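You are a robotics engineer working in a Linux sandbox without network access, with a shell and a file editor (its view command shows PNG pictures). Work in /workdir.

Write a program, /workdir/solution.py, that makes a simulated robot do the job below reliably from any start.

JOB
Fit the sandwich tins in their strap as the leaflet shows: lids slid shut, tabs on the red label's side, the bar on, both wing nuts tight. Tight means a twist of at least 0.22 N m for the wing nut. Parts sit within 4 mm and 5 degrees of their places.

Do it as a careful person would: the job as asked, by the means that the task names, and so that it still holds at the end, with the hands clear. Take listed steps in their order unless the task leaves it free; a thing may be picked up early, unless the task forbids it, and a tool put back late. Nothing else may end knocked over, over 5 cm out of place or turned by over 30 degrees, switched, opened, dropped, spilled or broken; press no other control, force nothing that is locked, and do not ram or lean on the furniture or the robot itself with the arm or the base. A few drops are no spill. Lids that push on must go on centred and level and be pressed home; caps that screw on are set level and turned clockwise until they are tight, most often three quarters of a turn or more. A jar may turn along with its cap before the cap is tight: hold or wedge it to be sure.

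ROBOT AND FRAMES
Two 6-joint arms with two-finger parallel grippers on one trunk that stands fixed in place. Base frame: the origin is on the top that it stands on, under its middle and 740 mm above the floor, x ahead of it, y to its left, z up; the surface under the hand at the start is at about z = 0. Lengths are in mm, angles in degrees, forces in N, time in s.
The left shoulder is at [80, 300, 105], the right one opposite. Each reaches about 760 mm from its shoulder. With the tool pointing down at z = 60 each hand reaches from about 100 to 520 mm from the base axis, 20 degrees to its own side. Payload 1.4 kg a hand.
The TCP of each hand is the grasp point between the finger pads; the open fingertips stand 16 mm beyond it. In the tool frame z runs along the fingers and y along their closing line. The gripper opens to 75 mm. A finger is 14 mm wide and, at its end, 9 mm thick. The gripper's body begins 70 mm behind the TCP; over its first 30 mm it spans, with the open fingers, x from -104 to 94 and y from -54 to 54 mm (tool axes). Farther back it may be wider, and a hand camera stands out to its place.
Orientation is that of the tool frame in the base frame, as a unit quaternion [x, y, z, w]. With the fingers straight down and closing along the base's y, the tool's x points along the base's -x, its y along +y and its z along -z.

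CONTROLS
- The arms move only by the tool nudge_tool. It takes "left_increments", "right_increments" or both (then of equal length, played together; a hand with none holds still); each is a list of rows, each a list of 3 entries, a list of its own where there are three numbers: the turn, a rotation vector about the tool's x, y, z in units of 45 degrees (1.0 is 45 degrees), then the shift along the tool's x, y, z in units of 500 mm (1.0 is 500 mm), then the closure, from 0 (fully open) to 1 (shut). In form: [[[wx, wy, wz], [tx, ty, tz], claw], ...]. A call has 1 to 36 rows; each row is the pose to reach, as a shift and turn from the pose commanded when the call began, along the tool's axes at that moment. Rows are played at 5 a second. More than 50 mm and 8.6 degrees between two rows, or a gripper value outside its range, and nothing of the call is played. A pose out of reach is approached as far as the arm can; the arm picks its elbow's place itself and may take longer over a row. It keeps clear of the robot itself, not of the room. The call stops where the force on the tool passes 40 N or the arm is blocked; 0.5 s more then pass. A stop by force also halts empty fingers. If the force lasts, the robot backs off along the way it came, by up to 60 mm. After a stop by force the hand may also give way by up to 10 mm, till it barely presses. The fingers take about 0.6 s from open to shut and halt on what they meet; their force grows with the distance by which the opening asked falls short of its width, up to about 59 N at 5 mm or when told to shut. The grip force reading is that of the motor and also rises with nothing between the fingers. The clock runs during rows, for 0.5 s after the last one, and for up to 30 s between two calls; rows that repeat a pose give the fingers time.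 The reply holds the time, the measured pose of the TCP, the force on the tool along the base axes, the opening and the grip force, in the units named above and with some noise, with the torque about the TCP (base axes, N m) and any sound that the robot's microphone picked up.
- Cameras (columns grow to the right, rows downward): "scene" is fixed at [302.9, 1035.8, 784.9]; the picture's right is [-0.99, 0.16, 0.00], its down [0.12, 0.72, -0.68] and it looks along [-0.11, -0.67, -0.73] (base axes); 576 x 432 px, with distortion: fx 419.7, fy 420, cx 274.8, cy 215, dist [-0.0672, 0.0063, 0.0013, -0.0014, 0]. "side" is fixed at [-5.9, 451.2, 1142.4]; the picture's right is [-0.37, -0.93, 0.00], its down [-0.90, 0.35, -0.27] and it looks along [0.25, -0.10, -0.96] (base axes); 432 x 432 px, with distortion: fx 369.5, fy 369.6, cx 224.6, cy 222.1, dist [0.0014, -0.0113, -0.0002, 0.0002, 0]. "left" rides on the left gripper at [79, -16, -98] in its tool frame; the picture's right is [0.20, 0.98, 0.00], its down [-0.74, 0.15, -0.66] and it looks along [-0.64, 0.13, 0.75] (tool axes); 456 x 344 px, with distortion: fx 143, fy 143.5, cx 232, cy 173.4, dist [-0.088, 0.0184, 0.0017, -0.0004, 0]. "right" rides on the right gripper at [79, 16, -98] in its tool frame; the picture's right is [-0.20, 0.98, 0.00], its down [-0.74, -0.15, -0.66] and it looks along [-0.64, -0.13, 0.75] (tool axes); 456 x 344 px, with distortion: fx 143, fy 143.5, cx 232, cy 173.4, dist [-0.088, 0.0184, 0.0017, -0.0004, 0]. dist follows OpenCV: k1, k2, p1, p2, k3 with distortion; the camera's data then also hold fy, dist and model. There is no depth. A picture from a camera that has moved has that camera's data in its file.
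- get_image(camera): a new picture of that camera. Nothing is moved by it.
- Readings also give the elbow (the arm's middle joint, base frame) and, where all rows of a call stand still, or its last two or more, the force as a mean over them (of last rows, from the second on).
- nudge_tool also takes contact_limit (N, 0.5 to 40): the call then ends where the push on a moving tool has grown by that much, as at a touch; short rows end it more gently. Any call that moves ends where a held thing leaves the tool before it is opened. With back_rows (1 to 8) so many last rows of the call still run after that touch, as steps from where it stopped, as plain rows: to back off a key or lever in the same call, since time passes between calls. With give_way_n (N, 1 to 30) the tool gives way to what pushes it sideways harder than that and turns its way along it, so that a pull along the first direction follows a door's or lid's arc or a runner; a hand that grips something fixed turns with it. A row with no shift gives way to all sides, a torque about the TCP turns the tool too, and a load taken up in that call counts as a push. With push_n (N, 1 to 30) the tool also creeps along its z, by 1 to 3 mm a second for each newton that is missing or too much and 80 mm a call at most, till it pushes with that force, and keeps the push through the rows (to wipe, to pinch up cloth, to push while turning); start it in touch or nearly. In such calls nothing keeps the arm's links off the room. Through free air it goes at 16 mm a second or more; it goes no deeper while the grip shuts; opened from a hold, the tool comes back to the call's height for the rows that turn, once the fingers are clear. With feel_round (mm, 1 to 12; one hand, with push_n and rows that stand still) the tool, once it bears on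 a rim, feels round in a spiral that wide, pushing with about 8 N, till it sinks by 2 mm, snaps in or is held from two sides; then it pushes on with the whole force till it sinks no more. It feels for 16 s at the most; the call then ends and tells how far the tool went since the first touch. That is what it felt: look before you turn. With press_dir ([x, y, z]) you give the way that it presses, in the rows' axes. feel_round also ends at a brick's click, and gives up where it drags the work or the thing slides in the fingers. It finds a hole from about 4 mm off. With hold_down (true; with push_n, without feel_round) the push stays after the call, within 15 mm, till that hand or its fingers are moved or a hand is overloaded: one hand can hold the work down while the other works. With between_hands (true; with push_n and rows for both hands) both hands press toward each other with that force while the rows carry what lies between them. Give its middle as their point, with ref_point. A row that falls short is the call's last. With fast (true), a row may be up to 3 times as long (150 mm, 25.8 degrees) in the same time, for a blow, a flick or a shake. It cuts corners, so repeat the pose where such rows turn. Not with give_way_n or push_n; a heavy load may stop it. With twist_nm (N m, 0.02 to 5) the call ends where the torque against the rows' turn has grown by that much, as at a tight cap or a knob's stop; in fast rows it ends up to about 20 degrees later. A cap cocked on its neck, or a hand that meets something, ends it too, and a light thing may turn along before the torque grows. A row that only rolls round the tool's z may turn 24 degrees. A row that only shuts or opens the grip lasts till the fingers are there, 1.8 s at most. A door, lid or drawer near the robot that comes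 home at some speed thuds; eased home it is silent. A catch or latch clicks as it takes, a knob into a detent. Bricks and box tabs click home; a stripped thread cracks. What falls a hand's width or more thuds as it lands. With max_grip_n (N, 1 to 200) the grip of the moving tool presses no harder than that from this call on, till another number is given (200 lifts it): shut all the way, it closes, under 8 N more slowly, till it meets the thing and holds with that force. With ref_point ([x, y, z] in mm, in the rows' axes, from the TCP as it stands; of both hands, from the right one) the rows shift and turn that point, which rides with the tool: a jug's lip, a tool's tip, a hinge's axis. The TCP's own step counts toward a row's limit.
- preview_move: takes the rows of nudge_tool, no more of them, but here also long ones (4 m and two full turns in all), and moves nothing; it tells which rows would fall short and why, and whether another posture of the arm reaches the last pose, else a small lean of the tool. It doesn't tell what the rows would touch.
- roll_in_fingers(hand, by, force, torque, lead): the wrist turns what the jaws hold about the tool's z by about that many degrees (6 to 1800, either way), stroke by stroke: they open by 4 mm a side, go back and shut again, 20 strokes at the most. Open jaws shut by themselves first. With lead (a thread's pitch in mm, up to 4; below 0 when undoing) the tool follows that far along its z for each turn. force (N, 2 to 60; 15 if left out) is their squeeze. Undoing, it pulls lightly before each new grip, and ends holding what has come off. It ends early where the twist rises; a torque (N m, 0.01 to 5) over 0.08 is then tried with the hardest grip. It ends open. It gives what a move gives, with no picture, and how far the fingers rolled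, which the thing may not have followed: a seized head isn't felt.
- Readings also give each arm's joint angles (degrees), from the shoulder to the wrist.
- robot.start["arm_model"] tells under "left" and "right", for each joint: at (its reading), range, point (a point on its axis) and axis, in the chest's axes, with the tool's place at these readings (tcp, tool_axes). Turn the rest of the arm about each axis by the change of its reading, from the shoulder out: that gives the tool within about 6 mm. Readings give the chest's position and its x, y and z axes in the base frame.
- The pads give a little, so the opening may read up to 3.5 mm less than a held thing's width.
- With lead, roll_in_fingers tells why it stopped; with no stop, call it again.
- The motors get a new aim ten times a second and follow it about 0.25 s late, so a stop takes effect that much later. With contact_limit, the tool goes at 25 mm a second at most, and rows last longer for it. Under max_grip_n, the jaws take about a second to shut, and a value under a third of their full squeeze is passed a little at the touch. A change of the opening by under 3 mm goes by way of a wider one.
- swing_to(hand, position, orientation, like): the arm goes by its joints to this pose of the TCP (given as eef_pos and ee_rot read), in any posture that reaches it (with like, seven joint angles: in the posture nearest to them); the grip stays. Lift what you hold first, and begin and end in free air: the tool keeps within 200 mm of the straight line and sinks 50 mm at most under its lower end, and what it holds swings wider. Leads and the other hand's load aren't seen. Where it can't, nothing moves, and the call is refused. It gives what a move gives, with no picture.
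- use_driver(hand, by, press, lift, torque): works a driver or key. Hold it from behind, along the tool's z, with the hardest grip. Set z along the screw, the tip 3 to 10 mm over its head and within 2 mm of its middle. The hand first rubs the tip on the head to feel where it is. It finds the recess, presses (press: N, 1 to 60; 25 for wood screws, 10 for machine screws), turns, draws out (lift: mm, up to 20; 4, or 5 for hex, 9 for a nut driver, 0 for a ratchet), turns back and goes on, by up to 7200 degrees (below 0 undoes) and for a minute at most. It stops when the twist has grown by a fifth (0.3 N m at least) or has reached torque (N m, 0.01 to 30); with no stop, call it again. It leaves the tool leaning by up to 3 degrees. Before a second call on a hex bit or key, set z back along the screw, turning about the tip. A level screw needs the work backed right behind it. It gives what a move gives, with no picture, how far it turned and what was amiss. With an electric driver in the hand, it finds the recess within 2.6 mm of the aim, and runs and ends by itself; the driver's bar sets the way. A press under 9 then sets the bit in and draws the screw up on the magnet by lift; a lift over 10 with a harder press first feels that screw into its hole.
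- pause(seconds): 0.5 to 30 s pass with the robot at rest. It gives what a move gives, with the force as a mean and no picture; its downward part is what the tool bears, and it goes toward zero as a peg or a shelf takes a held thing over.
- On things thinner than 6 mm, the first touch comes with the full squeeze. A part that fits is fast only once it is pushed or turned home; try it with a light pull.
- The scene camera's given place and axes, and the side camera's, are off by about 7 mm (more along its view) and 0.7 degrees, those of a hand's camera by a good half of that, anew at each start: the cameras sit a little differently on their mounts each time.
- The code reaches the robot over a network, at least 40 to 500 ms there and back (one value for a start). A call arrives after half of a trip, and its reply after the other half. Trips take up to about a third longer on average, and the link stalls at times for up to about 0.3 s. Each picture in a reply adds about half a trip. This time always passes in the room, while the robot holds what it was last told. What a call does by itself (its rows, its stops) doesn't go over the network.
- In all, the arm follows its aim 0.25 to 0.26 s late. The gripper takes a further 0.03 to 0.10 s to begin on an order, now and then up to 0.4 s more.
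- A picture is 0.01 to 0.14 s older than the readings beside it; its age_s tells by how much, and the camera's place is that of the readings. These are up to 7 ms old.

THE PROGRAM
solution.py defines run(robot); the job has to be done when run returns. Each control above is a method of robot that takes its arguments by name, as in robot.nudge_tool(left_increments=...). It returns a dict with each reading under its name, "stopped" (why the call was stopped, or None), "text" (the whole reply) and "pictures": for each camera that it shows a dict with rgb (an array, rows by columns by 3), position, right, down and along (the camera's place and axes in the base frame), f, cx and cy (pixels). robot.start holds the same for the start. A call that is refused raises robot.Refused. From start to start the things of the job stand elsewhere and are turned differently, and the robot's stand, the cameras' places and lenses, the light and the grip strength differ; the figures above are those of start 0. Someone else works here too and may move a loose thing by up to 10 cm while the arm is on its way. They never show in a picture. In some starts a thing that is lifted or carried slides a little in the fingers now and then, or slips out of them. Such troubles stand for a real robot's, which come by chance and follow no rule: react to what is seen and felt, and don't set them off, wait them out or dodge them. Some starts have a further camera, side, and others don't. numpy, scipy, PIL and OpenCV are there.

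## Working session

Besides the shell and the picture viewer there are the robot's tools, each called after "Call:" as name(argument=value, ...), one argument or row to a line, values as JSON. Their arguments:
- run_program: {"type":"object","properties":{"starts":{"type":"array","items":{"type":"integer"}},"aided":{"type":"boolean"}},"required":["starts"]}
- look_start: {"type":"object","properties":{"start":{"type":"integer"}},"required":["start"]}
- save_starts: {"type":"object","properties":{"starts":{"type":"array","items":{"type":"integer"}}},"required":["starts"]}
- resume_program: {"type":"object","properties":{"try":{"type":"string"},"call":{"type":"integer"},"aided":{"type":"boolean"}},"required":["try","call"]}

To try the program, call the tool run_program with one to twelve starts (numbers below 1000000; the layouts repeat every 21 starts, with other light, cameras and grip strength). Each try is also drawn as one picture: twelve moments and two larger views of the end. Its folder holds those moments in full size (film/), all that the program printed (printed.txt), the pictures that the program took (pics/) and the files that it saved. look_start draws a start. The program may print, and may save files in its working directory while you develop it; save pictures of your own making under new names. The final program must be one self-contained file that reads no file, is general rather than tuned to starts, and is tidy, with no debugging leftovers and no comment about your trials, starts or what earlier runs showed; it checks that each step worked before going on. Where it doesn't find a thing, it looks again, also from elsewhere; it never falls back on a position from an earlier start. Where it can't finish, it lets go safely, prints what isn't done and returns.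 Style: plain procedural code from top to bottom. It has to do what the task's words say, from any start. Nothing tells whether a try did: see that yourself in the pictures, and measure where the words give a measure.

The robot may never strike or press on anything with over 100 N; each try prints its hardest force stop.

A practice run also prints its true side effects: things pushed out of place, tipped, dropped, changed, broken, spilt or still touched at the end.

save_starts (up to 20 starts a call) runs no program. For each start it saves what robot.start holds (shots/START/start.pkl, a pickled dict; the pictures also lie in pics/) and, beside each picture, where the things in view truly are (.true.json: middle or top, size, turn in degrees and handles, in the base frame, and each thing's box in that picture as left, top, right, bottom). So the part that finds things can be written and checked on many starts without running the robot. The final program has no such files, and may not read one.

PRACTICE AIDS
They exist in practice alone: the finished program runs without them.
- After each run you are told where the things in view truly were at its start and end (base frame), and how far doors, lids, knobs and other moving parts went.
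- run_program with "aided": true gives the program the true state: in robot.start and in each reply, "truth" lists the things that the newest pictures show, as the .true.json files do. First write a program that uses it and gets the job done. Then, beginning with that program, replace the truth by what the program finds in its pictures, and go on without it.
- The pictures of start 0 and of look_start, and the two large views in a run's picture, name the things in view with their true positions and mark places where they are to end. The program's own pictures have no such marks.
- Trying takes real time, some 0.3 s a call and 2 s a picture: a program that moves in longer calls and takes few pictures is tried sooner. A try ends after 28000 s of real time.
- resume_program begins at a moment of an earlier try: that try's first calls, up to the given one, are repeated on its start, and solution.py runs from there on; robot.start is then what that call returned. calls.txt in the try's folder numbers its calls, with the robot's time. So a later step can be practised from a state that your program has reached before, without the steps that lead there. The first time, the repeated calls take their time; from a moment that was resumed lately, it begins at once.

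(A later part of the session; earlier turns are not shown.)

```bash
cd /workdir; cat src/c_find.py src/d_room.py
```

```text
# ---------------------------------------------------------------- finding things by their colours

CELL = 3.0
WORK_AREA = (-120, 930, -380, 950)
ROBOT_FEET = ((10, 110, 190, 410), (0, 120, -430, -170), (-60, 60, -60, 60))


def patch(colour, heights, area, hole=(0, 0, 0, 0)):
    """A rectangle (x0, x1, y0, y1) of a thing, less a hole, that shows a colour at all of these heights."""
    return colour, heights, area, hole


# For each kind: the headings to try, and its patches. A minus before a colour means anything else.
PATTERNS = dict(
    strap=(range(0, 360, 4), [patch("-wood", (14,), (-53, 53, -192, 192)), patch("red", (13,), (-58, -48, -45, 45)),
                              patch("wood", (10,), (-75, 75, -215, 215), (-58, 58, -197, 197))]),
    leaflet=(range(0, 360, 4), [patch("light", (0,), (4, 60, -200, 200)),
                                patch("wood", (0,), (-16, -3, -210, 210)),
                                patch("wood", (0,), (4, 25, -275, 275), (0, 30, -240, 240))]),
    tin=(range(0, 180, 6), [patch("brass", (4, 24, 46), (-49, 49, -24, 24)),
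                            patch("-brass", (4, 24, 46), (-62, 62, -38, 38), (-53, 53, -29, 29))]),
    lid=(range(0, 360, 8), [patch("-wood", (7,), (-50, 50, -30, 30)), patch("red", (16,), (-47, -20, -4, 4)),
                            patch("wood", (5,), (-63, 63, -43, 43), (-54, 54, -34, 34))]),
    bar=(range(0, 180, 2), [patch("blue", (20,), (-10, 10, -192, 192)),
                            patch("-blue", (20,), (-25, 25, -210, 210), (-14, 14, -195, 195))]),
    nut=(range(0, 180, 15), [patch("plain", (7,), (-5, 5, -11, 11)),
                             patch("wood", (7,), (-30, 30, -33, 33), (-19, 19, -23, 23))]))
LEAST_SCORE = .12


def ramp(values, low, high):
    return np.clip((values - low) / (high - low), 0, 1)


def silhouette(picture, parts):
    """The pixels that these shapes cover, given their poses in the camera's axes."""
    mask = np.zeros(picture["rgb"].shape[:2], np.uint8)
    for shape, pose in parts:
        for solid in shape["solids"]:
            own = (shape["points"] @ solid["planes"][:, :3].T + solid["planes"][:, 3]).max(1) < .01
            points = carry(pose, shape["points"][own])
            if (ahead := points[:, 2] > 10).any():
                pixels = np.clip(project(picture, points[ahead]), -999, 999)
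                cv2.fillConvexPoly(mask, cv2.convexHull(np.int32(pixels)), 1)
    return mask


def colour_maps(picture):
    """How much each pixel looks like each colour. The gripper serves as the neutral grey.
    The hand and the lids that are already shut leave no free view."""
    if "maps" not in picture:
        view = inverse(S["camera"]["pose"])
        hand = silhouette(picture, [(picture["fingers"], view), (SHAPES["gripper"], view)])
        view = view @ inverse(tool_at(picture["joints"]))
        lids = silhouette(picture, [(SHAPES["lid"], view @ place_of(t)) for t in known("lid") if t["done"]])
        red, green, blue = cv2.split(np.log(cv2.GaussianBlur(np.float32(picture["rgb"]), (0, 0), .6) + 8))
        u, v, bright = (channel - np.median(channel[hand > 0]) for channel in (red - green, blue - green, green))
        maps = dict(brass=ramp(-v, .4, .6) * ramp(-v - u, 0, .2), red=ramp(u, .3, .55) * ramp(u + v, 0, .2),
                    blue=ramp(v - u, .3, .6), free=cv2.dilate(hand | lids, np.ones((9, 9))) == 0)
        glare = ramp(np.float32(picture["rgb"][..., 0]), 240, 252)
        warm = ramp(u - v + .06 * glare, .11, .2)
        coloured = np.minimum(maps["brass"] + maps["red"] + maps["blue"], 1)
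        maps.update(wood=warm * (1 - coloured), plain=(1 - warm) * (1 - coloured))
        picture["maps"] = dict(maps, light=maps["plain"] * ramp(bright, .5, .8))
    return picture["maps"]


def cells(area):
    """The x and y of each cell of a rectangle."""
    return np.meshgrid(np.arange(area[0], area[1], CELL), np.arange(area[2], area[3], CELL), indexing="ij")


def colour_layer(pictures, colour, height, area):
    """A colour as seen from above at one height, mostly from the nearest and steepest pictures."""
    x, y = cells(area)
    total, weight = np.full(x.shape, .3e-6), np.full(x.shape, 1e-6)
    for picture in pictures:
        camera = tool_at(picture["joints"]) @ S["camera"]["pose"]
        points = carry(inverse(camera), np.dstack([x, y, np.full(x.shape, height)]))
        pixels, maps = np.float32(project(picture, points)), colour_maps(picture)
        free, shown = (cv2.remap(np.float32(maps[name]), pixels, None, cv2.INTER_LINEAR) for name in ("free", colour))
        share = free * (points[..., 2] > 10) * (camera[2, 3] / np.linalg.norm(points, axis=2)) ** 5
        total, weight = total + share * shown, weight + share
    return np.float32(total / weight)


def within(x, y, area, margin=0.0):
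    return (x > area[0] - margin) & (x < area[1] + margin) & (y > area[2] - margin) & (y < area[3] + margin)


def covered(kind, pose, x, y, margin):
    """Which cells lie within the margin of the area that a thing of this kind covers at this pose."""
    local = carry(inverse(pose), np.dstack([x, y, np.zeros(x.shape)]))
    area = (0, 900, -230, 230) if kind == "leaflet" else PATTERNS[kind][1][0][2]
    return within(local[..., 0], local[..., 1], area, margin)


def likely_places(kind, pictures, area):
    """Scores and poses at which the colours look like a thing of this kind, away from known things, best first."""
    headings, patches = PATTERNS[kind]
    layers = []
    for colour, heights, _, _ in patches:
        layer = np.min([colour_layer(pictures, colour.lstrip("-"), z, area) for z in heights], axis=0)
        layers.append(1 - layer if colour.startswith("-") else layer)
    size = CELL * np.ceil(max(np.hypot(np.abs(p[2][:2]).max(), p[2][3]) for p in patches) / CELL)
    square = cells((-size, size + 1, -size, size + 1))
    x, y = cells(area)
    best, best_heading = np.zeros(x.shape), np.zeros(x.shape)
    for angle in headings:
        local = np.tensordot(turn(Z, -angle)[:2, :2], square, 1)
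        score = 1
        for layer, (_, _, outer, hole) in zip(layers, patches):
            mask = np.float32(within(*local, outer) & ~within(*local, hole))
            score = score * cv2.filter2D(layer, -1, mask / mask.sum(), borderType=cv2.BORDER_CONSTANT)
        best_heading[score > best] = angle
        best = np.maximum(best, score)
    for other in known():
        if not is_held(other):
            best[covered(other["kind"], place_of(other), x, y, 8)] = 0
    for robot_part in ROBOT_FEET:
        best[within(x, y, robot_part)] = 0
    places = []
    while best.max() > LEAST_SCORE and len(places) < 8:
        cell = np.unravel_index(best.argmax(), best.shape)
        pose = shift(x[cell], y[cell], REST_TOP * (kind == "bar")) @ turn(Z, best_heading[cell])
        places.append((best[cell], pose))
        best[covered(kind, pose, x, y, 20)] = 0
    return places


def clearest(pictures, thing):
    """The pictures in the order of how much they show of a thing."""
    def shown(picture):
        S["joints"] = picture["joints"]
        return expected_edges(picture, family(thing))["weight"].sum()
    return sorted(pictures, key=shown, reverse=True)


def best_fit(thing, picture, parent, guesses, spread, drift):
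    """Fit a thing to a picture from each of these poses and keep the best. Tells whether it fits."""
    before, results = remember(), []
    for pose in guesses:
        recall(before)
        put(thing, parent, pose, spread, drift)
        match(picture, family(thing) or [thing])
        results.append((share_found(thing), remember()))
    recall(max(results, key=lambda result: result[0])[1])
    return fits(thing)


def fit_on_table(thing, picture, pose):
    """Fit a loose thing about a pose. A nut is tried at all headings and, seen from near by, also on its side."""
    if thing["kind"] != "nut":
        return best_fit(thing, picture, None, [pose], 7 * ON_TABLE, CREEP)
    before, middle = remember(), shift(*carry(pose, (0, 0, 10))[:2]) @ turn(Z, heading(pose @ turn(Z, 90)) - 90)
    guesses = [middle @ turn(Z, angle) @ shift(y=aside) for angle in range(0, 180, 20) for aside in (0, -8, 8)]
    best_fit(thing, picture, None, guesses, (5, 5, 0, 0, 0, 12), CREEP)
    upright, share, stood = remember(), share_found(thing), pose[2, 2] > .5
    if share < .75 and (not stood or gap_between(place_of(S["camera"]), middle)[0] < 240):
        recall(before)
        guesses = [middle @ turn(Z, angle) @ shift(aside) @ on_side(roll)
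                   for angle in range(0, 360, 20) for aside, roll in zip((-4, 4, 4, -4), ROLLS * 2)]
        best_fit(thing, picture, None, guesses, (.5, 6, 6, 12, 3, 3), (.03, .15, .15, .1, .03, .03))
        if share_found(thing) < share + (.04 if stood else -.02):
            recall(upright)
    return fits(thing)


def find(things, pictures, area=WORK_AREA):
    """Put things of one kind at the places that look most like them and where their edges show."""
    kind, missing = things[0]["kind"], list(things)
    for thing in things:
        thing["pose"] = None
    for _, pose in likely_places(kind, pictures, area):
        thing = missing[0]
        put(thing, None, pose, 7 * ON_TABLE)
        if kind in SHAPES and not any(fit_on_table(thing, p, pose) for p in clearest(pictures, thing)[:2]):
            thing["pose"] = None
        elif not (missing := missing[1:]):
            break
    S["joints"] = pictures[-1]["joints"]


def around(pose, distance):
    x, y = pose[:2, 3]
    return x - distance, x + distance, y - distance, y + distance


def slants(axis, angle, *heights):
    return [(turn(axis, side * angle), height) for side, height in product((-1, 1), heights)]


# How a thing that fell can come to lie: turned so about its middle, which is then this high.
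MIDDLE = dict(tin=24, lid=4, bar=4, nut=7)
LIES = dict(
    tin=slants(X, 25, 34) + slants(Y, 18, 38) + slants(X, 55, 38) + slants(X, 90, 25, 46) + [(np.eye(4), 47)],
    lid=slants(Y, 12, 16) + slants(Y, 30, 30) + slants(X, 25, 18, 40) + [(np.eye(4), z) for z in (28, 54)],
    bar=slants(X, 5, 22, 70) + slants(Y, 90, 24) + [(np.eye(4), z) for z in (4, 18, 58, 72)],
    nut=[])


def mean_fit(thing, pictures):
    """Fit a thing to each picture that shows it. Gives the mean share of its edges that was found."""
    shares = []
    for picture in pictures * 2:
        match(picture, [thing])
        shares += [] if thing["fit"] is None else [thing["fit"]]
    return np.mean(shares[len(shares) // 2:] or [0])


def find_fallen(thing, pictures):
    """Find a thing near its last place, however it lies. Tells whether it shows."""
    kind, was, before = thing["kind"], place_of(thing), remember()
    thing["pose"] = None
    trials = []
    for place in [was] + [pose for _, pose in likely_places(kind, pictures, around(was, 220))[:3]]:
        put(thing, None, place, 7 * ON_TABLE)
        picture = clearest(pictures, thing)[0]
        eye = (tool_at(picture["joints"]) @ S["camera"]["pose"])[:3, 3]
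        sight = carry(place, (0, 0, MIDDLE[kind])) - eye
        fit_on_table(thing, picture, shift(*place[:2, 3], REST_TOP * (kind == "bar")) @ turn(Z, heading(place)))
        trials.append((share_found(thing), .06, remember()))
        for lie, height in LIES[kind]:
            recall(before)
            middle = shift(*eye + sight * (height - eye[2]) / sight[2]) @ turn(Z, heading(place))
            best_fit(thing, picture, None, [middle @ lie @ shift(z=-MIDDLE[kind])], (9, 9, 9, 13, 13, 13), .2)
            trials.append((share_found(thing), 0, remember()))
        recall(before)
    results = []
    for _, bonus, memory in sorted(trials, key=lambda trial: -trial[0] - trial[1])[:5]:
        recall(memory)
        share = mean_fit(thing, pictures)
        sunk = carry(thing["pose"], body_points(kind))[:, 2].min() < -6
        results.append((0 if sunk else share + bonus, remember()))
    share, memory = max(results, key=lambda result: result[0])
    say('FALLEN', kind, [round(r[0], 2) for r in results], step_between(np.eye(4), memory[2][1 + [t is thing for t in S['things']].index(True)]['pose']))
    recall(memory if share > GOOD_FIT[kind] + .06 else before)
    S["joints"] = pictures[-1]["joints"]
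    return share > GOOD_FIT[kind] + .06


def find_strap(pictures):
    """Find the strap in one picture and follow it through the others, which teaches the errors of the arm."""
    strap = S["strap"]
    strap["pose"] = None
    memory = remember()
    places = [(*place, picture) for picture in pictures
              for place in likely_places("strap", [picture], around(tool_at(picture["joints"]), 380))[:1]]
    for _, pose, first in sorted(places, key=lambda place: -place[0]):
        if best_fit(strap, first, None, [pose], 30 * ON_TABLE, CREEP):
            shares = []
            for picture in sorted(pictures, key=lambda p: np.linalg.norm(p["joints"] - first["joints"])):
                match(picture, family(strap))
                shares += [share_found(strap)] if strap["fit"] else []
            if len(shares) > 2 and np.median(shares) > .65:
                return
        recall(memory)


# ---------------------------------------------------------------- room to move

# What the hand must not touch, as boxes (x0, x1, y0, y1, z0, z1) in the axes of each thing.
BOXES = dict(
    strap=[(-54, 53, -192, 192, 0, 23)] + [(-r, r, y - r, y + r, 0, top)
                                           for y in STUDS for r, top in ((7, POST_TOP), (3, STUD_TOP))],
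    tin=[(-50, 50, y, y + 6, 0, TIN_HEIGHT) for y in (-28, 22)] + [(x, x + 3, -24, 24, 0, TIN_HEIGHT) for x in (-50, 47)],
    lid=[(-52, 50, -30.5, 30.5, 0, 7.5), (-47, -20, -2, 2, 0, 25)],
    bar=[(-11, 11, -192, 192, 0, BAR_THICKNESS)],
    nut=[(-7.5, 7.5, -7.5, 7.5, 0, 10), (-2, 2, -17.5, 17.5, 0, 21)])
LEAFLET_LEAN, LEAFLET_BOX = 22, (-10, 200, -225, 225, 0, 305)
REST_BOXES = [(-25, 25, y - 10, y + 10, -REST_TOP, 0) for y in (-110, 110)]  # the blocks under the bar
ROBOT_BOXES = [(turn(Z, angle), (-55, 55, -23, 23, 0, 130)) for angle in (0, 45, 90, 135)]  # the trunk's foot
ROBOT_BOXES += [(np.eye(4), limits) for limits in (
    (-200, 35, -35, 35, 130, 600),  # the trunk
    (0, 130, -370, -240, 0, 500), (100, 400, -460, -260, 130, 500),  # the parked right arm
    (24, 96, 200, 400, 0, 5), (24, 96, -400, -200, 0, 5))]  # the arms' foot plates
TURRET_BOX, UPPER_ARM_BOX = (-45, 60, -45, 45, 0, 140), (-25, 25, -25, 25, 0, UPPER_ARM)

# A finger takes up more room than it shows: four steps, each so far out along -x, so thick, and between these z.
FINGER_STEPS = (7, 9, 4.5, 16), (33, 11, -15, 4.5), (52, 18, -36, -15), (70, 25, -62, -36)
FINGER_BOXES = [(box(-out, 7, s * .5, s * (thick + .5), *z), BLACK) for s in (-1, 1) for out, thick, *z in FINGER_STEPS]
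FINGER_POINTS = np.vstack([make_shape(FINGER_BOXES, 10)["points"]] + [corners for corners, _ in FINGER_BOXES])
HAND_BALLS = np.array([(x, y, -74, 16) for x in range(-92, 1, 15) for y in (-42, -21, 0, 21, 42)]  # the body
                      + [(-44, 0, z, 44) for z in (-110, -140, -170)]  # its motor
                      + [(79, -16, -102, 26), (55, -12, -120, 22), (25, -6, -130, 22)])  # the camera


def obstacles(without=None):
    """Poses and limits of the boxes of all that stands about."""
    boxes = ROBOT_BOXES + list(product(S["rests"], REST_BOXES))
    boxes += [(place_of(t) @ turn(Y, LEAFLET_LEAN), LEAFLET_BOX) for t in known("leaflet")]
    return boxes + [(place_of(t), limits) for t in known(*BOXES) for limits in BOXES[t["kind"]]
                    if t is not without and not is_held(t)]


def distances(points, boxes):
    """How far each point lies from the nearest box."""
    poses, limits = (np.array(part, float) for part in zip(*boxes))
    local = (points - poses[:, None, :3, 3]) @ poses[:, :3, :3]
    beyond = np.maximum(limits[:, None, 0::2] - local, local - limits[:, None, 1::2])
    return (np.linalg.norm(np.maximum(beyond, 0), axis=2) + np.minimum(beyond.max(2), 0)).min(0)


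def body_points(kind):
    return SHAPES[kind]["points"][::5]


def finger_points(opening):
    return FINGER_POINTS + np.sign(FINGER_POINTS * (0, 1, 0)) * opening / 2


def clearance(tool, opening, boxes, load=None):
    """The smallest gap between the boxes and the hand, the wrist or the points of a load in the tool's axes.
    Only the fingers and the load may come down to the table."""
    joints = solve_joints(tool)
    shoulder, elbow, wrist, _ = links(joints)
    points = carry(tool, finger_points(opening) if load is None else np.vstack([finger_points(opening), load]))
    balls = np.vstack([np.c_[points, np.zeros(len(points))], np.c_[carry(tool, HAND_BALLS[:, :3]), HAND_BALLS[:, 3]]])
    own = [(FOOT @ turn(Z, -joints[0]), TURRET_BOX), (shoulder, UPPER_ARM_BOX)]
    arm = np.vstack([carry(wrist, [(0, 0, 0), (0, 0, 74)]), carry(elbow, [(0, 0, z) for z in (0, 80, 160)])])
    return min((distances(balls[:, :3], boxes + own) - balls[:, 3]).min(), distances(arm, boxes).min() - 50,
               (balls[len(points):, 2] - balls[len(points):, 3]).min(), 4 * points[:, 2].min() + 6)


def awkwardness(tools, opening, boxes):
    """A cost for coming near the joints' limits or the boxes in any of these poses; infinite if too near."""
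    room = min(joint_room(tool) for tool in tools)
    if room < 0:
        return np.inf
    gap = min(clearance(tool, opening, boxes) for tool in tools)
    return np.inf if gap < 0 else 2 * max(0, 8 - room) + 3 * max(0, 5 - gap) ** 2


# ---------------------------------------------------------------- ways to hold things

FULL_OPENING = 75.0
TILTS, SKEWS = (0, -10, 10, -20, 20, 30, 40, 50, 58), (0, -10, 10, -20, 20)


def tips_at(x, y, z, yaw, tilt):
    """The tool's pose when the lowest corner of its fingertips is z above this point."""
    corner = 6.6 * abs(np.sin(np.radians(tilt)))
    return shift(x, y, z + corner) @ pointing(yaw, tilt) @ shift(z=-16)


def grip(pose, width, cost, final=True):
    """A hold: the tool's pose on the thing before and after the fingers shut, the width between them, and the
    thing's pose on a spot where it is set down. A final one serves to fit the thing; the others only to move it."""
    return dict(pose=pose, held=pose, width=width, opening=min(max(width + 13, 24), FULL_OPENING), rest=np.eye(4),
                cost=cost, final=final)


def pinch(x, y, z, yaw, tilt, skew, width, cost):
    """A hold on a thin wall. The fingers may come askew; the thing turns as they shut."""
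    hold = grip(tips_at(x, y, z, yaw, tilt), width, cost + abs(tilt) + abs(skew), False)
    return dict(hold, pose=tips_at(x, y, z, yaw + skew, tilt), opening=24 + abs(skew) / 4)


def both_ways(grips):
    """These grips from either end of a thing that looks the same from both."""
    return grips + [dict(hold, pose=turn(Z, 180) @ hold["pose"]) for hold in grips]


def tin_grips():
    grips = [grip(shift(x, 0, 44) @ pointing(0, tilt), 56, abs(tilt) - x) for x in (0, -15, -30) for tilt in TILTS]
    for side, tilt, skew in product((-1, 1), TILTS, SKEWS):
        grips += [pinch(-22, side * 25, 38, 0, tilt, skew, 6.5, 70), pinch(-48.5, side * 4, 38, side * 90, tilt, skew, 3.2, 70)]
    return both_ways(grips)


def lid_grips():
    grips = []
    for tilt in TILTS + (-24, -15, -5):
        grips += [grip(tips_at(x, 0, 2, 0, tilt), 61, abs(tilt) + abs(x - 15)) for x in (15, 0, -15, 30)]
        grips += [grip(tips_at(x, 0, 2, yaw, tilt), 61, abs(tilt) + 20 + abs(x), False)
                  for x, yaw in ((0, 180), (30, 180), (-30, 180), (-30, 0))]
        grips += [pinch(-33.5, 0, 11, yaw, tilt, skew, 3.8, 30) for yaw in (0, 180) for skew in SKEWS + (-30, 30)]
    return grips


def bar_grips():
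    return [grip(tips_at(0, 0, -3, yaw, tilt), 21.6, abs(tilt)) for yaw in (90, -90) for tilt in TILTS[:5]]


def across_wings(tilt):
    return grip(tips_at(0, 0, 6, 0, tilt), 35, abs(tilt))


def across_hub(tilt, yaw=90):
    return grip(tips_at(0, 0, 2, yaw, tilt), 14.8, abs(tilt) + abs(yaw - 90) + 20, False)


def nut_grips():
    tilts = TILTS[:7] + (-24, 45)
    return both_ways([across_wings(tilt) for tilt in tilts + (-30,)]
                     + [across_hub(tilt, yaw) for tilt in tilts for yaw in (90, 75, 105, 60, 120)]
                     + [pinch(0, 12, 11, 90, tilt, skew, 3.8, 50) for tilt in tilts + (-30, -36) for skew in SKEWS])


def righting_grips():
    """Holds across the wings of a nut on its side. The hand then leans as far as it can the other way, so that
    the nut drops on its base when it is let go."""
    grips = []
    for (yaw, tilts, tilt_after), roll in product([(0, (-24, -12, 0, 15), 47), (180, (45, 36, 24, 10, -10), -28)], ROLLS):
        for tilt in tilts:
            lean = SIDE_PITCH - abs(tilt_after - tilt)
            pose = inverse(on_side(roll)) @ tips_at(4 + tilt * (-.1 if yaw else .1), 0, .5, yaw, tilt)
            rest = turn(Z, yaw) @ shift(z=7.5 * np.sin(np.radians(lean))) @ turn(Y, lean) @ turn(Z, roll)
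            grips.append(dict(grip(pose, 34.5, 3 * lean, False), rest=rest))
    return grips


GRIPS = dict(tin=tin_grips(), lid=lid_grips(), bar=bar_grips(), nut=nut_grips(), fallen_nut=righting_grips())
```

```bash
cd /workdir; cat src/e_move.py
```

```text
# ---------------------------------------------------------------- moving

ROW_LENGTH, ROW_TURN = 35.0, 7.0
ELBOW_STEP = 1.5, 3.8  # degrees a row when straight and when bent; any faster, and the forearm lags its readings
FRICTION = np.array([.08, .14, .1, .22, .19, .27])  # degrees by which each joint trails its aim
TOUCH = 6.0  # N
STRIDE, OVER_TABLE, OVER_THINGS = 20.0, 16.0, 10.0  # of a load that is carried


class Trouble(Exception):
    """The job cannot go on."""


def rows_from(origin, poses, grip):
    rows, rotation = [], np.zeros(3)
    for pose in poses:
        step = step_between(origin, pose)
        angle = np.linalg.norm(step[3:])
        rotation = step[3:] * (1 - 360 / angle if angle > 90 and step[3:] @ rotation < 0 else 1)
        rows.append([list(rotation / 45), list(step[:3] / 500), grip])
    return rows


def send(start, poses, hand="left", **options):
    """Play the rows that lead from the start through these poses. Gives why they stopped, or None."""
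    for first in range(0, len(poses), 36):
        rows = rows_from(poses[first - 1] if first else start, poses[first:first + 36], S["grip"] * (hand == "left"))
        note_reply(S["robot"].nudge_tool(**{hand + "_increments": rows}, **options))
        if S["reply"]["stopped"]:
            break
    return S["reply"]["stopped"]


def paced(aims):
    """Poses for these joint angles, with others between them where the step would be too big for a row."""
    poses = []
    for a, b in zip([S["aim"]] + aims, aims):
        distance, angle = gap_between(links(a)[3], links(b)[3])
        elbow = abs(b[2] - a[2]) / np.interp(min(a[2], b[2]), (26, 45), ELBOW_STEP)
        count = int(max(distance / (ROW_LENGTH + 5), angle / (ROW_TURN + .6), elbow)) + 1
        poses += [links(joints)[3] for joints in np.linspace(a, b, count + 1)[1:]]
    return poses


def follow(poses, in_touch=False, **options):
    """Lead the tool truly through these poses, allowing for the joints' friction. Gives why it stopped, or None.
    What the tool falls short by is made up for in the next move, unless it is in touch."""
    aims, goal = [], S["joints"]
    for pose in [between for a, b in zip([here()] + poses, poses) for between in straight(a, b)]:
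        before, goal = goal, joints_for(pose)
        S["way"] = np.clip(S["way"] + (goal - before) / .12, -1, 1)
        aims.append(goal + FRICTION * S["way"])
    stopped = send(links(S["aim"])[3], paced(aims), **options)
    miss = S["joints"] - goal
    S["aim"] = aims[-1] + (miss if stopped else 0 if in_touch else miss - np.clip(miss / 2, -FRICTION, FRICTION))
    return stopped


def here():
    return place_of(S["hand"])


def straight(start, end, length=ROW_LENGTH):
    """Poses along a straight line, without the first."""
    step = step_between(start, end)
    distance, angle = gap_between(start, end)
    count = int(max(distance / length, angle / ROW_TURN) - 1e-6) + 1
    return [start @ twist(step * k / count) for k in range(1, count + 1)]


def swing(start, end, length=ROW_LENGTH):
    """Poses that the tool passes when all joints turn evenly, without the first."""
    first, last = joints_for(start), joints_for(end)
    count = int(np.abs(last - first).max() / ROW_TURN) + 1
    while True:
        poses = [tool_at(joints) for joints in np.linspace(first, last, count + 1)]
        steps = np.max([gap_between(a, b) for a, b in zip(poses, poses[1:])], axis=0)
        excess = (steps / (length, ROW_TURN)).max()
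        if excess <= 1:
            return poses[1:]
        count = int(count * excess) + 1


def move(goal, **options):
    return follow(straight(here(), goal, 12), **options)


def ease(goal, force=TOUCH):
    """Move slowly in a straight line. Tells whether the tool got there without a touch."""
    return not follow(straight(here(), goal, 4), contact_limit=force)


def press(goal, force):
    """Move slowly toward a pose that may lie beyond what the tool can get to."""
    follow(straight(here(), goal, 4), in_touch=True, contact_limit=force)


def set_opening(width, **options):
    S["grip"] = float(np.clip(1 - width / FULL_OPENING, 0, 1))
    send(np.eye(4), [np.eye(4)] * 4, **options)


def above(pose, height):
    """A pose higher up: straight above where the arm reaches it, else lifted at the shoulder."""
    joints = joints_for(pose)
    reach = np.linalg.norm(pose[:2, 3] - FOOT[:2, 3])
    for share in np.linspace(0, 1, 6):
        lifted = tool_at(joints - (0, np.degrees(share * height / reach), 0, 0, 0, 0))
        lifted = shift(z=(1 - share) * height) @ lifted
        if joint_room(lifted) >= min(joint_room(pose), 4) - .5:
            break
    return lifted


def overlook(azimuth, reach=230, roll=0):
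    """A pose well above everything on the table."""
    return FOOT @ turn(Z, azimuth) @ shift(reach, 0, 172) @ pointing(0, 5) @ turn(Z, roll)


def drawn_in(pose):
    """A high pose near the shoulder, with the arm turned and the wrist rolled as at this pose."""
    joints = joints_for(pose)
    return tool_at(np.r_[joints[0], joints_for(overlook(0, 260))[1:5], joints[5]])


def meets_robot(tool):
    """Whether the robot, which keeps clear of itself, would stop short of a pose close to it."""
    if min(np.linalg.norm(tool[:2, 3] - FOOT[:2, 3]), np.linalg.norm(tool[:2, 3])) > 225:
        return False
    high = np.linspace(joints_for(drawn_in(here())), joints_for(drawn_in(tool)), 4)
    poses = [links(joints)[3] for joints in (*high, joints_for(above(tool, 35)), joints_for(tool))]
    text = S["robot"].preview_move(left_increments=rows_from(links(S["aim"])[3], poses, S["grip"]))["text"]
    say('preview', text[:100])
    return "would meet" in text


def travel(goal):
    """Go to a pose in free air by the lowest route that keeps well clear of everything."""
    start, boxes = here(), obstacles()
    load = next((carry(t["pose"], body_points(t["kind"])) for t in known() if is_held(t)), None)
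    ends = [(pose[:3, 3], .7 * clearance(pose, S["width"], boxes, load)) for pose in (start, goal)]
    routes = [[start, goal]] + [[start, above(start, h), above(goal, h), goal] for h in (25, 55, 90)]
    for h in (30, 70):
        routes.append([start, above(start, h), drawn_in(start), drawn_in(goal), above(goal, h), goal])
    best = -np.inf
    for route in routes:
        spare = min(clearance(pose, S["width"], boxes, load)
                    - min(25, *(gap + .2 * np.linalg.norm(pose[:3, 3] - end) for end, gap in ends))
                    for a, b in zip(route, route[1:]) for pose in swing(a, b, 14))
        if spare > best:
            best, chosen = spare, route
        if best >= 0:
            break
    if best < 0: say('ROUTE', best, [g for _, g in ends])
    legs = [swing(a, b) for a, b in zip(chosen, chosen[1:])]
    if follow([pose for leg in legs for pose in leg + leg[-1:]]):
        move(above(here(), 40))


def cell_of(points):
    x0, x1, y0, y1 = WORK_AREA
    return np.int32((np.clip(points[:, :2], (x0, y0), (x1 - 1, y1 - 1)) - (x0, y0)) / CELL)


def skyline(boxes):
    """How high the hand and its load have to stay over each cell of the work area."""
    heights = np.full(cells(WORK_AREA)[0].shape, OVER_TABLE, np.float32)
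    for pose, limits in boxes:
        corners, layer = carry(pose, box(*limits)), np.zeros_like(heights)
        cv2.fillConvexPoly(layer, cv2.convexHull(cell_of(corners))[..., ::-1].copy(), corners[:, 2].max() + OVER_THINGS)
        heights = np.maximum(heights, layer)
    return cv2.dilate(heights, cv2.getStructuringElement(cv2.MORPH_ELLIPSE, (9, 9)))


def low_path(start, goal, boxes, load):
    """Poses a stride apart that keep a load low and, where they can, over bare table. None if there is no way."""
    tall = [(pose, limits) for pose, limits in boxes if limits[5] > 100]
    heights = skyline([(pose, limits) for pose, limits in boxes if limits[5] <= 100])
    span = goal[:2, 3] - start[:2, 3]
    count = int(np.linalg.norm(span) / STRIDE) + 1
    strides = np.array([span / count, span[::-1] * (-1, 1) * STRIDE / np.linalg.norm(span)])
    turns = [tool_at(joints)[:3, :3] for joints in np.linspace(joints_for(start), joints_for(goal), 41)]
    points = np.vstack([load, finger_points(S["width"]), HAND_BALLS[:, :3] + np.outer(HAND_BALLS[:, 3], (0, 0, 1))])
    least_room = min(3, joint_room(start), joint_room(goal)) - 1
    least_gap = min(14, *(clearance(pose, S["width"], tall, load) for pose in (start, goal))) - 4
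    queue, paths = [(0.0, 0, 0, ())], {(): []}
    while queue:
        cost, i, j, previous = heappop(queue)
        if (i, j) in paths or not (-6 < i < count + 6 and abs(j) < 10):
            continue
        share = np.hypot(i, j) / (np.hypot(i, j) + np.hypot(count - i, j))
        pose = frame(np.r_[start[:2, 3] + (i, j) @ strides, 0], turns[round(40 * share)])
        placed = carry(pose, points)
        under = heights[tuple(cell_of(placed).T)]
        pose[2, 3] = (under - placed[:, 2]).max()
        fall = pose[2, 3] + placed[:len(load), 2].min()
        paths[i, j] = paths[previous] + [pose]
        if joint_room(pose) > least_room and clearance(pose, S["width"], tall, load) > least_gap:
            if (i, j) == (count, 0):
                return paths[i, j]
            risk = (fall / OVER_TABLE) ** 2 + 4 * np.mean(under[:len(load)] > OVER_TABLE)
            for di, dj in product((-1, 0, 1), repeat=2):
                heappush(queue, (cost + np.hypot(di, dj) * risk, i + di, j + dj, (i, j)))
    return None


def carry_low(thing, goal):
    """Take the held thing to a pose of the tool by a way on which a fall would do little harm."""
    start, boxes, load = here(), obstacles(), carry(thing["pose"], body_points(thing["kind"]))
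    path = np.linalg.norm((goal - start)[:2, 3]) > 2 * STRIDE and low_path(start, goal, boxes, load)
    if not path:
        say('NO LOW PATH', np.linalg.norm((goal - start)[:2, 3]))
        return travel(goal)
    route = [above(start, max(path[0][2, 3], path[1][2, 3], start[2, 3]) - start[2, 3])]
    for three in zip(path, path[1:], path[2:]):
        places = np.array(three)[:, :3, 3]
        route.append(frame(np.r_[places[:, :2].mean(0), places[:, 2].max()], three[1][:3, :3]))
    route += [above(goal, max(path[-1][2, 3], path[-2][2, 3], goal[2, 3]) - goal[2, 3]), goal]
    gaps = [clearance(pose, S["width"], boxes, load) for a, b in zip(route, route[1:]) for pose in straight(a, b, 14)]
    say('carry', thing['kind'], len(path), round(min(gaps)), [round(carry(p, load)[:, 2].min()) for p in route[::2]])
    if min(gaps) < min(5, gaps[0], gaps[-1]) - 2:
        travel(goal)
    elif follow(route):
        move(above(here(), 40))


def park_right_arm():
    start = read_pose(S["reply"], "right")
    send(start, straight(start, shift(60, -300, 190) @ turn(Z, -15) @ shift(230) @ pointing(0, 10)), hand="right")
```

```bash
cd /workdir; cat src/f_handle.py
```

```text
# ---------------------------------------------------------------- looking

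SURVEY = ([overlook(azimuth) for azimuth in (-55, -20, 15, 50, 85)]
          + [overlook(azimuth, 270, 90) for azimuth in (90, 55, 20, -10, -40)])
SECOND_SURVEY = ([overlook(azimuth, 290, -90) for azimuth in (-70, -35, 0, 35, 70)]
                 + [overlook(azimuth, 280) for azimuth in (65, 30, 0, -35, -70)])


def calibrate_camera():
    """The fingers show how the camera sits on the hand. Along its view it can be far off."""
    pictures, results = [], []
    for width in (30, FULL_OPENING):
        set_opening(width)
        pictures.append(take_picture())
    for along in (0, -8, 8, -16, 16):
        S["camera"]["pose"] = given_mount(pictures[-1]) @ shift(z=along)
        for _ in range(2):
            put(S["camera"], S["hand"], S["camera"]["pose"], (3, 3, 7, .4, .4, .4))
            share = sum(fit_shapes(picture, [S["hand"]])[0] or 0 for picture in pictures)
        results.append((share, remember()))
    recall(max(results, key=lambda result: result[0])[1])


def pictures_from(poses):
    travel(poses[0])
    pictures = [take_picture()]
    for pose in poses[1:]:
        follow(swing(here(), pose))
        pictures.append(take_picture())
    return pictures


def missing(kind=None):
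    return [t for t in S["things"] if t["pose"] is None and kind in (None, t["kind"])]


def search_table():
    """Look over the whole table, from a second set of places if need be, for all that is missing."""
    pictures = []
    for poses in (SURVEY, SECOND_SURVEY):
        pictures += pictures_from(poses)
        if missing("strap"):
            find_strap(pictures)
        for kind in list(COUNTS)[1:]:
            if missing(kind) and not missing("strap"):
                find(missing(kind), pictures)
        if not missing():
            break
    else:
        raise Trouble("could not find: " + ", ".join(t["kind"] for t in missing()))
    for picture in pictures:
        match(picture)
    x, y = cells(WORK_AREA)
    S["table"] = np.any([colour_layer(pictures, "wood", 0, WORK_AREA) > .5]
                        + [covered(t["kind"], place_of(t), x, y, 45) for t in known(*SHAPES)], axis=0)


def find_nearby(thing, picture):
    """Find a loose thing on the table at or near its last place, and tell whether it shows clearly.
    If it does not, that place is kept."""
    memory, was, kind = remember(), place_of(thing), thing["kind"]
    if (kind == "nut" or is_upright(thing)) and fit_on_table(thing, picture, was):
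        if share_found(thing) > CLEAR_FIT[kind] - .06 * (kind == "nut"):
            return True
    recall(memory)
    find([thing], [picture], around(was, dict(strap=360, bar=360, nut=140).get(kind, 170)))
    say('REFIND', thing['kind'], None if thing['pose'] is None else (step_between(was, thing['pose']), round(thing['fit'], 2)))
    if thing["pose"] is None or share_found(thing) < CLEAR_FIT[kind]:
        recall(memory)
        return False
    return True


def look():
    """Take a picture and bring all poses up to date with it, also those of things that were moved."""
    picture = take_picture()
    match(picture)
    for thing in known("strap", "tin", "lid", "bar"):
        if thing["parent"] is None and is_astray(thing):
            find_nearby(thing, picture)
    return picture


def look_around(thing):
    """Find a loose thing, however it lies, from three places above where it was, else from all over the table."""
    azimuth, reach = -solve_joints(place_of(thing) @ pointing(0))[0], np.clip(from_shoulder(thing) - 130, 230, 290)
    pictures = pictures_from([overlook(azimuth + aside, reach) for aside in (-22, 22, 0)])
    if not (find_nearby(thing, pictures[-1]) if thing is S["strap"] else find_fallen(thing, pictures)):
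        thing["pose"] = None
        search_table()


def locate(thing):
    """Make sure where a loose thing is: from here if it shows, else from elsewhere."""
    picture = look()
    if not (fits(thing) and thing["kind"] != "nut" or find_nearby(thing, picture)):
        look_around(thing)


def fell_on_studs(thing):
    """Look whether the bar or a nut, let go right over its place, has come to sit there."""
    seats = dict(bar=[shift(z=POST_TOP) @ turn(Z, angle) for angle in (0, 180)],
                 nut=[shift(0, y, THREAD_START) @ turn(Z, angle) for y in STUDS for angle in range(0, 180, 20)])
    was, memory = inverse(place_of(S["strap"])) @ place_of(thing), remember()
    near = [seat for seat in seats.get(thing["kind"], []) if np.linalg.norm((seat - was)[:2, 3]) < 25]
    if near:
        best_fit(thing, take_picture(), S["strap"], near, (1, 1, 1, .5, .5, 8 * (thing["kind"] == "nut")), CREEP)
        say('ON STUDS?', thing['kind'], thing['fit'], step_between(np.eye(4), thing['pose']))
        if share_found(thing) > CLEAR_FIT[thing["kind"]]:
            return True
    recall(memory)
    return False


# ---------------------------------------------------------------- picking and putting down

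HOVER = dict(tin=42, lid=35, bar=30, nut=35)  # how far above its grip the hand stops to look
SQUEEZE = dict(tin=40, lid=55, bar=55, nut=65)  # N
# How far a thing can be off, in the tool's axes, once the fingers have shut on it and after a slip.
IN_HAND = dict(tin=(1, .3, 1, .4, 1, .5), lid=(1, .3, 1, .4, 1, .5), bar=(.7, .3, .7, .4, .3, .3),
               nut=(.8, .3, .6, 1, 1.5, 3))
SLIPPED = dict(tin=(4, .4, 4, .5, 5, .5), lid=(4, .4, 3, .5, 5, .5), bar=(3, .3, 2, .4, 3, .3),
               nut=(2, .3, 2, 1, 4, 3))
SLIPS = [shift(x, 0, z) @ turn(Y, angle) for x, z, angle in product((0, -8, 8), (0, 6), (0, -15, 15, -30, 30))]


def from_shoulder(thing):
    return np.linalg.norm(place_of(thing)[:2, 3] - FOOT[:2, 3])


def is_slanted(pose):
    return .5 < pose[2, 2] < .99


def backed(pose, hold, distance):
    """The tool's pose at a distance above its grip on a thing at this pose; from a slanted one, along its own z."""
    return pose @ shift(z=distance) @ hold["pose"] if is_slanted(pose) else above(pose @ hold["pose"], distance)


def ranked_grips(thing, pose, boxes, stations=None, count=1):
    """The best few grips, with their costs, for taking a thing from this pose. Given stations, a function
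    from the tool's pose on the thing to its later poses, only final grips that also serve there."""
    boxes_with_it = boxes + [(pose, limits) for limits in BOXES[thing["kind"]]]
    ranked, fallen_nut = [], thing["kind"] == "nut" and pose[2, 2] < .5
    for hold in sorted(GRIPS["fallen_nut" if fallen_nut else thing["kind"]], key=lambda hold: hold["cost"]):
        if len(ranked) >= count and hold["cost"] >= ranked[count - 1][0]:
            break
        if hold["final"] or not stations:
            cost = hold["cost"] + 15 * sum(hold is failed for failed in thing["failed"])
            cost += awkwardness([pose @ hold["pose"]], hold["opening"], boxes_with_it)
            if is_slanted(pose) and cost < np.inf:
                cost += awkwardness([backed(pose, hold, HOVER[thing["kind"]])], hold["opening"], boxes_with_it)
            later = stations(hold["held"]) if stations else []
            if later and cost < np.inf:
                cost += awkwardness(later, hold["width"] + 6, boxes)
            if cost < np.inf and not any(map(meets_robot, [pose @ hold["pose"]] + later[:2])):
                ranked = sorted(ranked + [(cost, hold)], key=lambda entry: entry[0])
    return ranked[:count]


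def free_spots(thing, boxes):
    """Poses within easy reach at which a thing can lie on the table, well clear of all else."""
    x, y = cells(WORK_AREA)
    points = body_points(thing["kind"])
    for reach, azimuth, yaw in product((250, 300, 350, 400, 440), range(-80, 91, 10), (0, -45, 45, 90)):
        spot = FOOT @ turn(Z, azimuth) @ shift(reach) @ turn(Z, yaw)
        if (distances(carry(spot, points), boxes).min() > 22
                and S["table"][covered(thing["kind"], spot, x, y, 30)].mean() > .97):
            yield spot


def plan_pick(thing, stations):
    """The grip to take a thing with, if there is one, and a spot to set it down first, if that is needed."""
    pose, boxes = place_of(thing), obstacles(without=thing)
    plans = [(cost, hold, None) for cost, hold in ranked_grips(thing, pose, boxes, stations)]
    if thing["kind"] != "bar" and not (plans and plans[0][0] < 45):
        grips = ranked_grips(thing, pose, boxes, count=4)
        for spot, (cost, hold) in product(free_spots(thing, boxes), grips):
            cost += 25 + np.linalg.norm(spot[:2, 3] - pose[:2, 3]) / 40
            cost += awkwardness([spot @ hold["rest"] @ hold["held"]], hold["opening"] + 4, boxes)
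            if cost < min([plan[0] for plan in plans], default=np.inf):
                plans += [(cost + later, hold, spot @ hold["rest"])
                          for later, _ in ranked_grips(thing, spot, boxes, stations)]
    if not plans:
        return None, None
    say('plan', thing['kind'], round(from_shoulder(thing)), [(round(c), h['width'], round(h['cost']), s is not None) for c, h, s in [min(plans, key=lambda plan: plan[0])]])
    return min(plans, key=lambda plan: plan[0])[1:]


def close_on(thing, hold):
    """Shut the fingers. Tells whether they stopped at the width of the grip; the thing then goes with the hand."""
    set_opening(0, max_grip_n=SQUEEZE[thing["kind"]])
    S["hold"] = hold
    if abs(S["width"] - hold["width"] + 1) > min(3.5, .7 * hold["width"]):
        say('BAD WIDTH', thing['kind'], S['width'], hold['width'])
        if is_empty():
            thing["fit"] = 0.0
        set_opening(hold["opening"])
        return False
    off, spread = step_between(place_of(thing) @ hold["pose"], here()), np.array(IN_HAND[thing["kind"]])
    put(thing, S["hand"], inverse(hold["held"] @ twist(off * (1, 0, 1, 0, 1, 0))), spread, .3 * spread)
    return True


def is_empty():
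    return S["width"] < .4 * S["hold"]["width"]


def see_held(thing):
    """Look. Tells whether the thing is still in the hand. A slip is believed if it fits clearly better."""
    picture, small = look(), thing["kind"] == "nut"
    if is_empty():
        say('LOST', thing['kind'], S['width'])
        return False
    steady, share, was = remember(), share_found(thing), thing["pose"]
    guesses = [was] if small or fits(thing) else [slip @ was for slip in SLIPS]
    slipped = best_fit(thing, picture, S["hand"], guesses, SLIPPED[thing["kind"]], thing["drift"])
    if share_found(thing) > share + .035 or not fits(thing): say('SLIP?', thing['kind'], share, share_found(thing), step_between(inverse(was), inverse(thing['pose'])))
    if not slipped or share_found(thing) < share + (.1 if small else .05):
        recall(steady)
    return not is_astray(thing)


def let_go(thing, parent=None, height=0.0):
    """Open the fingers. The thing is then taken to lie flat at this height on its new parent."""
    pose = inverse(place_of(parent)) @ place_of(thing)
    set_opening(S["hold"]["opening"] - 3)
    spread = 2 * ON_TABLE + (0 if parent is None else np.array([0, 0, .5, .5, .5, 0]))
    put(thing, parent, shift(*pose[:2, 3], height) @ turn(Z, heading(pose)), spread, CREEP)


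def off_by(thing, pose):
    """By how much a thing is off a pose: three shifts and three turns, in the axes of that pose."""
    return step_between(pose, place_of(thing))


def tool_for(thing, pose):
    """The pose of the tool that gives the held thing this pose."""
    return pose @ inverse(thing["pose"])


def set_down(thing, spot):
    """Lay the held thing on the table at a spot, draw back and see where it is."""
    if not is_empty():
        carry_low(thing, above(tool_for(thing, spot), OVER_TABLE))
        if see_held(thing):
            move(above(tool_for(thing, spot), 12))
    if not is_empty():
        press(shift(z=-3) @ tool_for(thing, spot), 7)
    let_go(thing, None, REST_TOP * (thing["kind"] == "bar"))
    move(above(here(), HOVER[thing["kind"]]))
    if not fell_on_studs(thing):
        locate(thing)


def put_aside(thing):
    """Set the held thing down at the nearest free spot; the bar goes back on its rest."""
    boxes, pose = obstacles(), place_of(thing)
    spots = S["rests"][-1:] if thing["kind"] == "bar" else [spot @ S["hold"]["rest"] for spot in free_spots(thing, boxes)]
    set_down(thing, min(spots, key=lambda spot: awkwardness([tool_for(thing, spot)], S["hold"]["opening"], boxes)
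                        + gap_between(spot, pose)[0] / 40))


def grasp(thing, hold):
    """Shut the fingers on a thing. Tells whether they hold it; if not, it has been located anew."""
    kind, planned = thing["kind"], place_of(thing)
    set_opening(hold["opening"])
    travel(backed(planned, hold, HOVER[kind]))
    locate(thing)
    if kind != "lid" and gap_between(planned, place_of(thing))[1] > 160:
        put(thing, None, thing["pose"] @ turn(Z, 180), ON_TABLE, CREEP)
    distance, angle = gap_between(planned, place_of(thing))
    if distance > 10 or angle > 10 or gap_between(here(), planned @ hold["pose"])[0] > HOVER[kind] + 20:
        say('replan', kind, distance, angle)
        return False
    move(backed(place_of(thing), hold, HOVER[kind] - 8))
    planned = place_of(thing)
    for height in (HOVER[kind] - 18, 6, 0, 0, 0, 0):
        ease(backed(place_of(thing), hold, height))
        look()
        gone = is_astray(thing) or gap_between(planned, place_of(thing))[0] > 10
        miss = (here() - place_of(thing) @ hold["pose"])[:3, 3] * (1, 1, 1.5)
        if gone or np.linalg.norm(miss) < 2.2:
            break
    say('grip', kind, step_between(place_of(thing) @ hold["pose"], here()), thing['fit'], S['reply']['left_wrist_force'])
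    if np.linalg.norm(miss) < 4 and not gone and close_on(thing, hold):
        return True
    thing["failed"].append(hold)
    move(backed(planned, hold, HOVER[kind]))
    locate(thing)
    return False


def pick(thing, hold):
    """Take a loose thing and lift it. Tells whether it is in the hand; if not, it has been located anew."""
    if not grasp(thing, hold):
        return False
    spot = place_of(thing)
    if thing["kind"] != "nut":
        spot = shift(*spot[:2, 3], REST_TOP * (thing["kind"] == "bar")) @ turn(Z, heading(spot))
    say(before := thing["pose"], quiet=True)
    move(above(here(), OVER_TABLE + 3))
    if see_held(thing):
        say('held', S['width'], step_between(inverse(before), inverse(thing['pose'])), thing['fit'])
        return True
    thing["failed"].append(hold)
    set_down(thing, spot)
    return False


def fetch(thing, stations):
    """Get a thing into the hand with a grip that serves at the stations."""
    for _ in range(8):
        hold, spot = plan_pick(thing, stations)
        if hold is None:
            say('NO PLAN', thing['kind'], step_between(np.eye(4), place_of(thing)))
            look_around(thing)
        elif pick(thing, hold):
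            if spot is None:
                return
            set_down(thing, spot)
    raise Trouble("could not pick up a " + thing["kind"])


def bring(thing, stations):
    """Carry a thing to just above the first of the stations. Tells whether it arrived, held fit for all of them."""
    if not is_held(thing):
        fetch(thing, stations)
    for _ in range(3):
        carry_low(thing, above(stations(inverse(thing["pose"]))[0], 4))
        if not see_held(thing):
            break
        if not fits(S["strap"]):
            locate(S["strap"])
        poses = stations(inverse(thing["pose"]))
        if awkwardness(poses, S["width"], obstacles()) == np.inf:
            say('UNFIT HOLD', thing['kind'], min(map(joint_room, poses)))
            break
        if gap_between(here(), above(poses[0], 4))[0] < 15:
            move(poses[0])
            return True
    put_aside(thing)
    return False


def home_in(thing, goal, tolerance):
    """Look and correct until the held thing has the pose that the function gives. Tells whether it is still held."""
    for _ in range(4):
        if not see_held(thing):
            return False
        distance, angle = gap_between(place_of(thing), goal())
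        if max(distance, angle) < tolerance:
            break
        ease(tool_for(thing, goal()))
    return True


def lower(thing, goal):
    """Press the held thing down to the pose that the function gives. Tells whether it got down there."""
    for _ in range(2):
        press(shift(z=-2) @ tool_for(thing, goal()), 7)
        doubt(S["strap"], .5 * ON_TABLE)
        held, off = see_held(thing), off_by(thing, goal())
        say('lower', thing['kind'], off, thing['fit'], S['reply']['left_wrist_force'])
        if not held or off[Z] < 2.5 or np.abs(np.delete(off, Z)).max() > 2:
            break
    return held and off[Z] < 2.5


def rub(thing, goal, radius):
    """Move the held thing in a spiral about a goal, pressing lightly on what it rests on, so that it can drop in."""
    centre = shift(z=off_by(thing, goal)[Z] - 2) @ tool_for(thing, goal)
    angles = np.arange(30, 750, 30)
    spiral = [shift(*turn(Z, angle)[:2, 0] * radius * min(angle / 360, 1)) @ centre for angle in angles]
    follow(spiral + [centre], in_touch=True, contact_limit=14)
```

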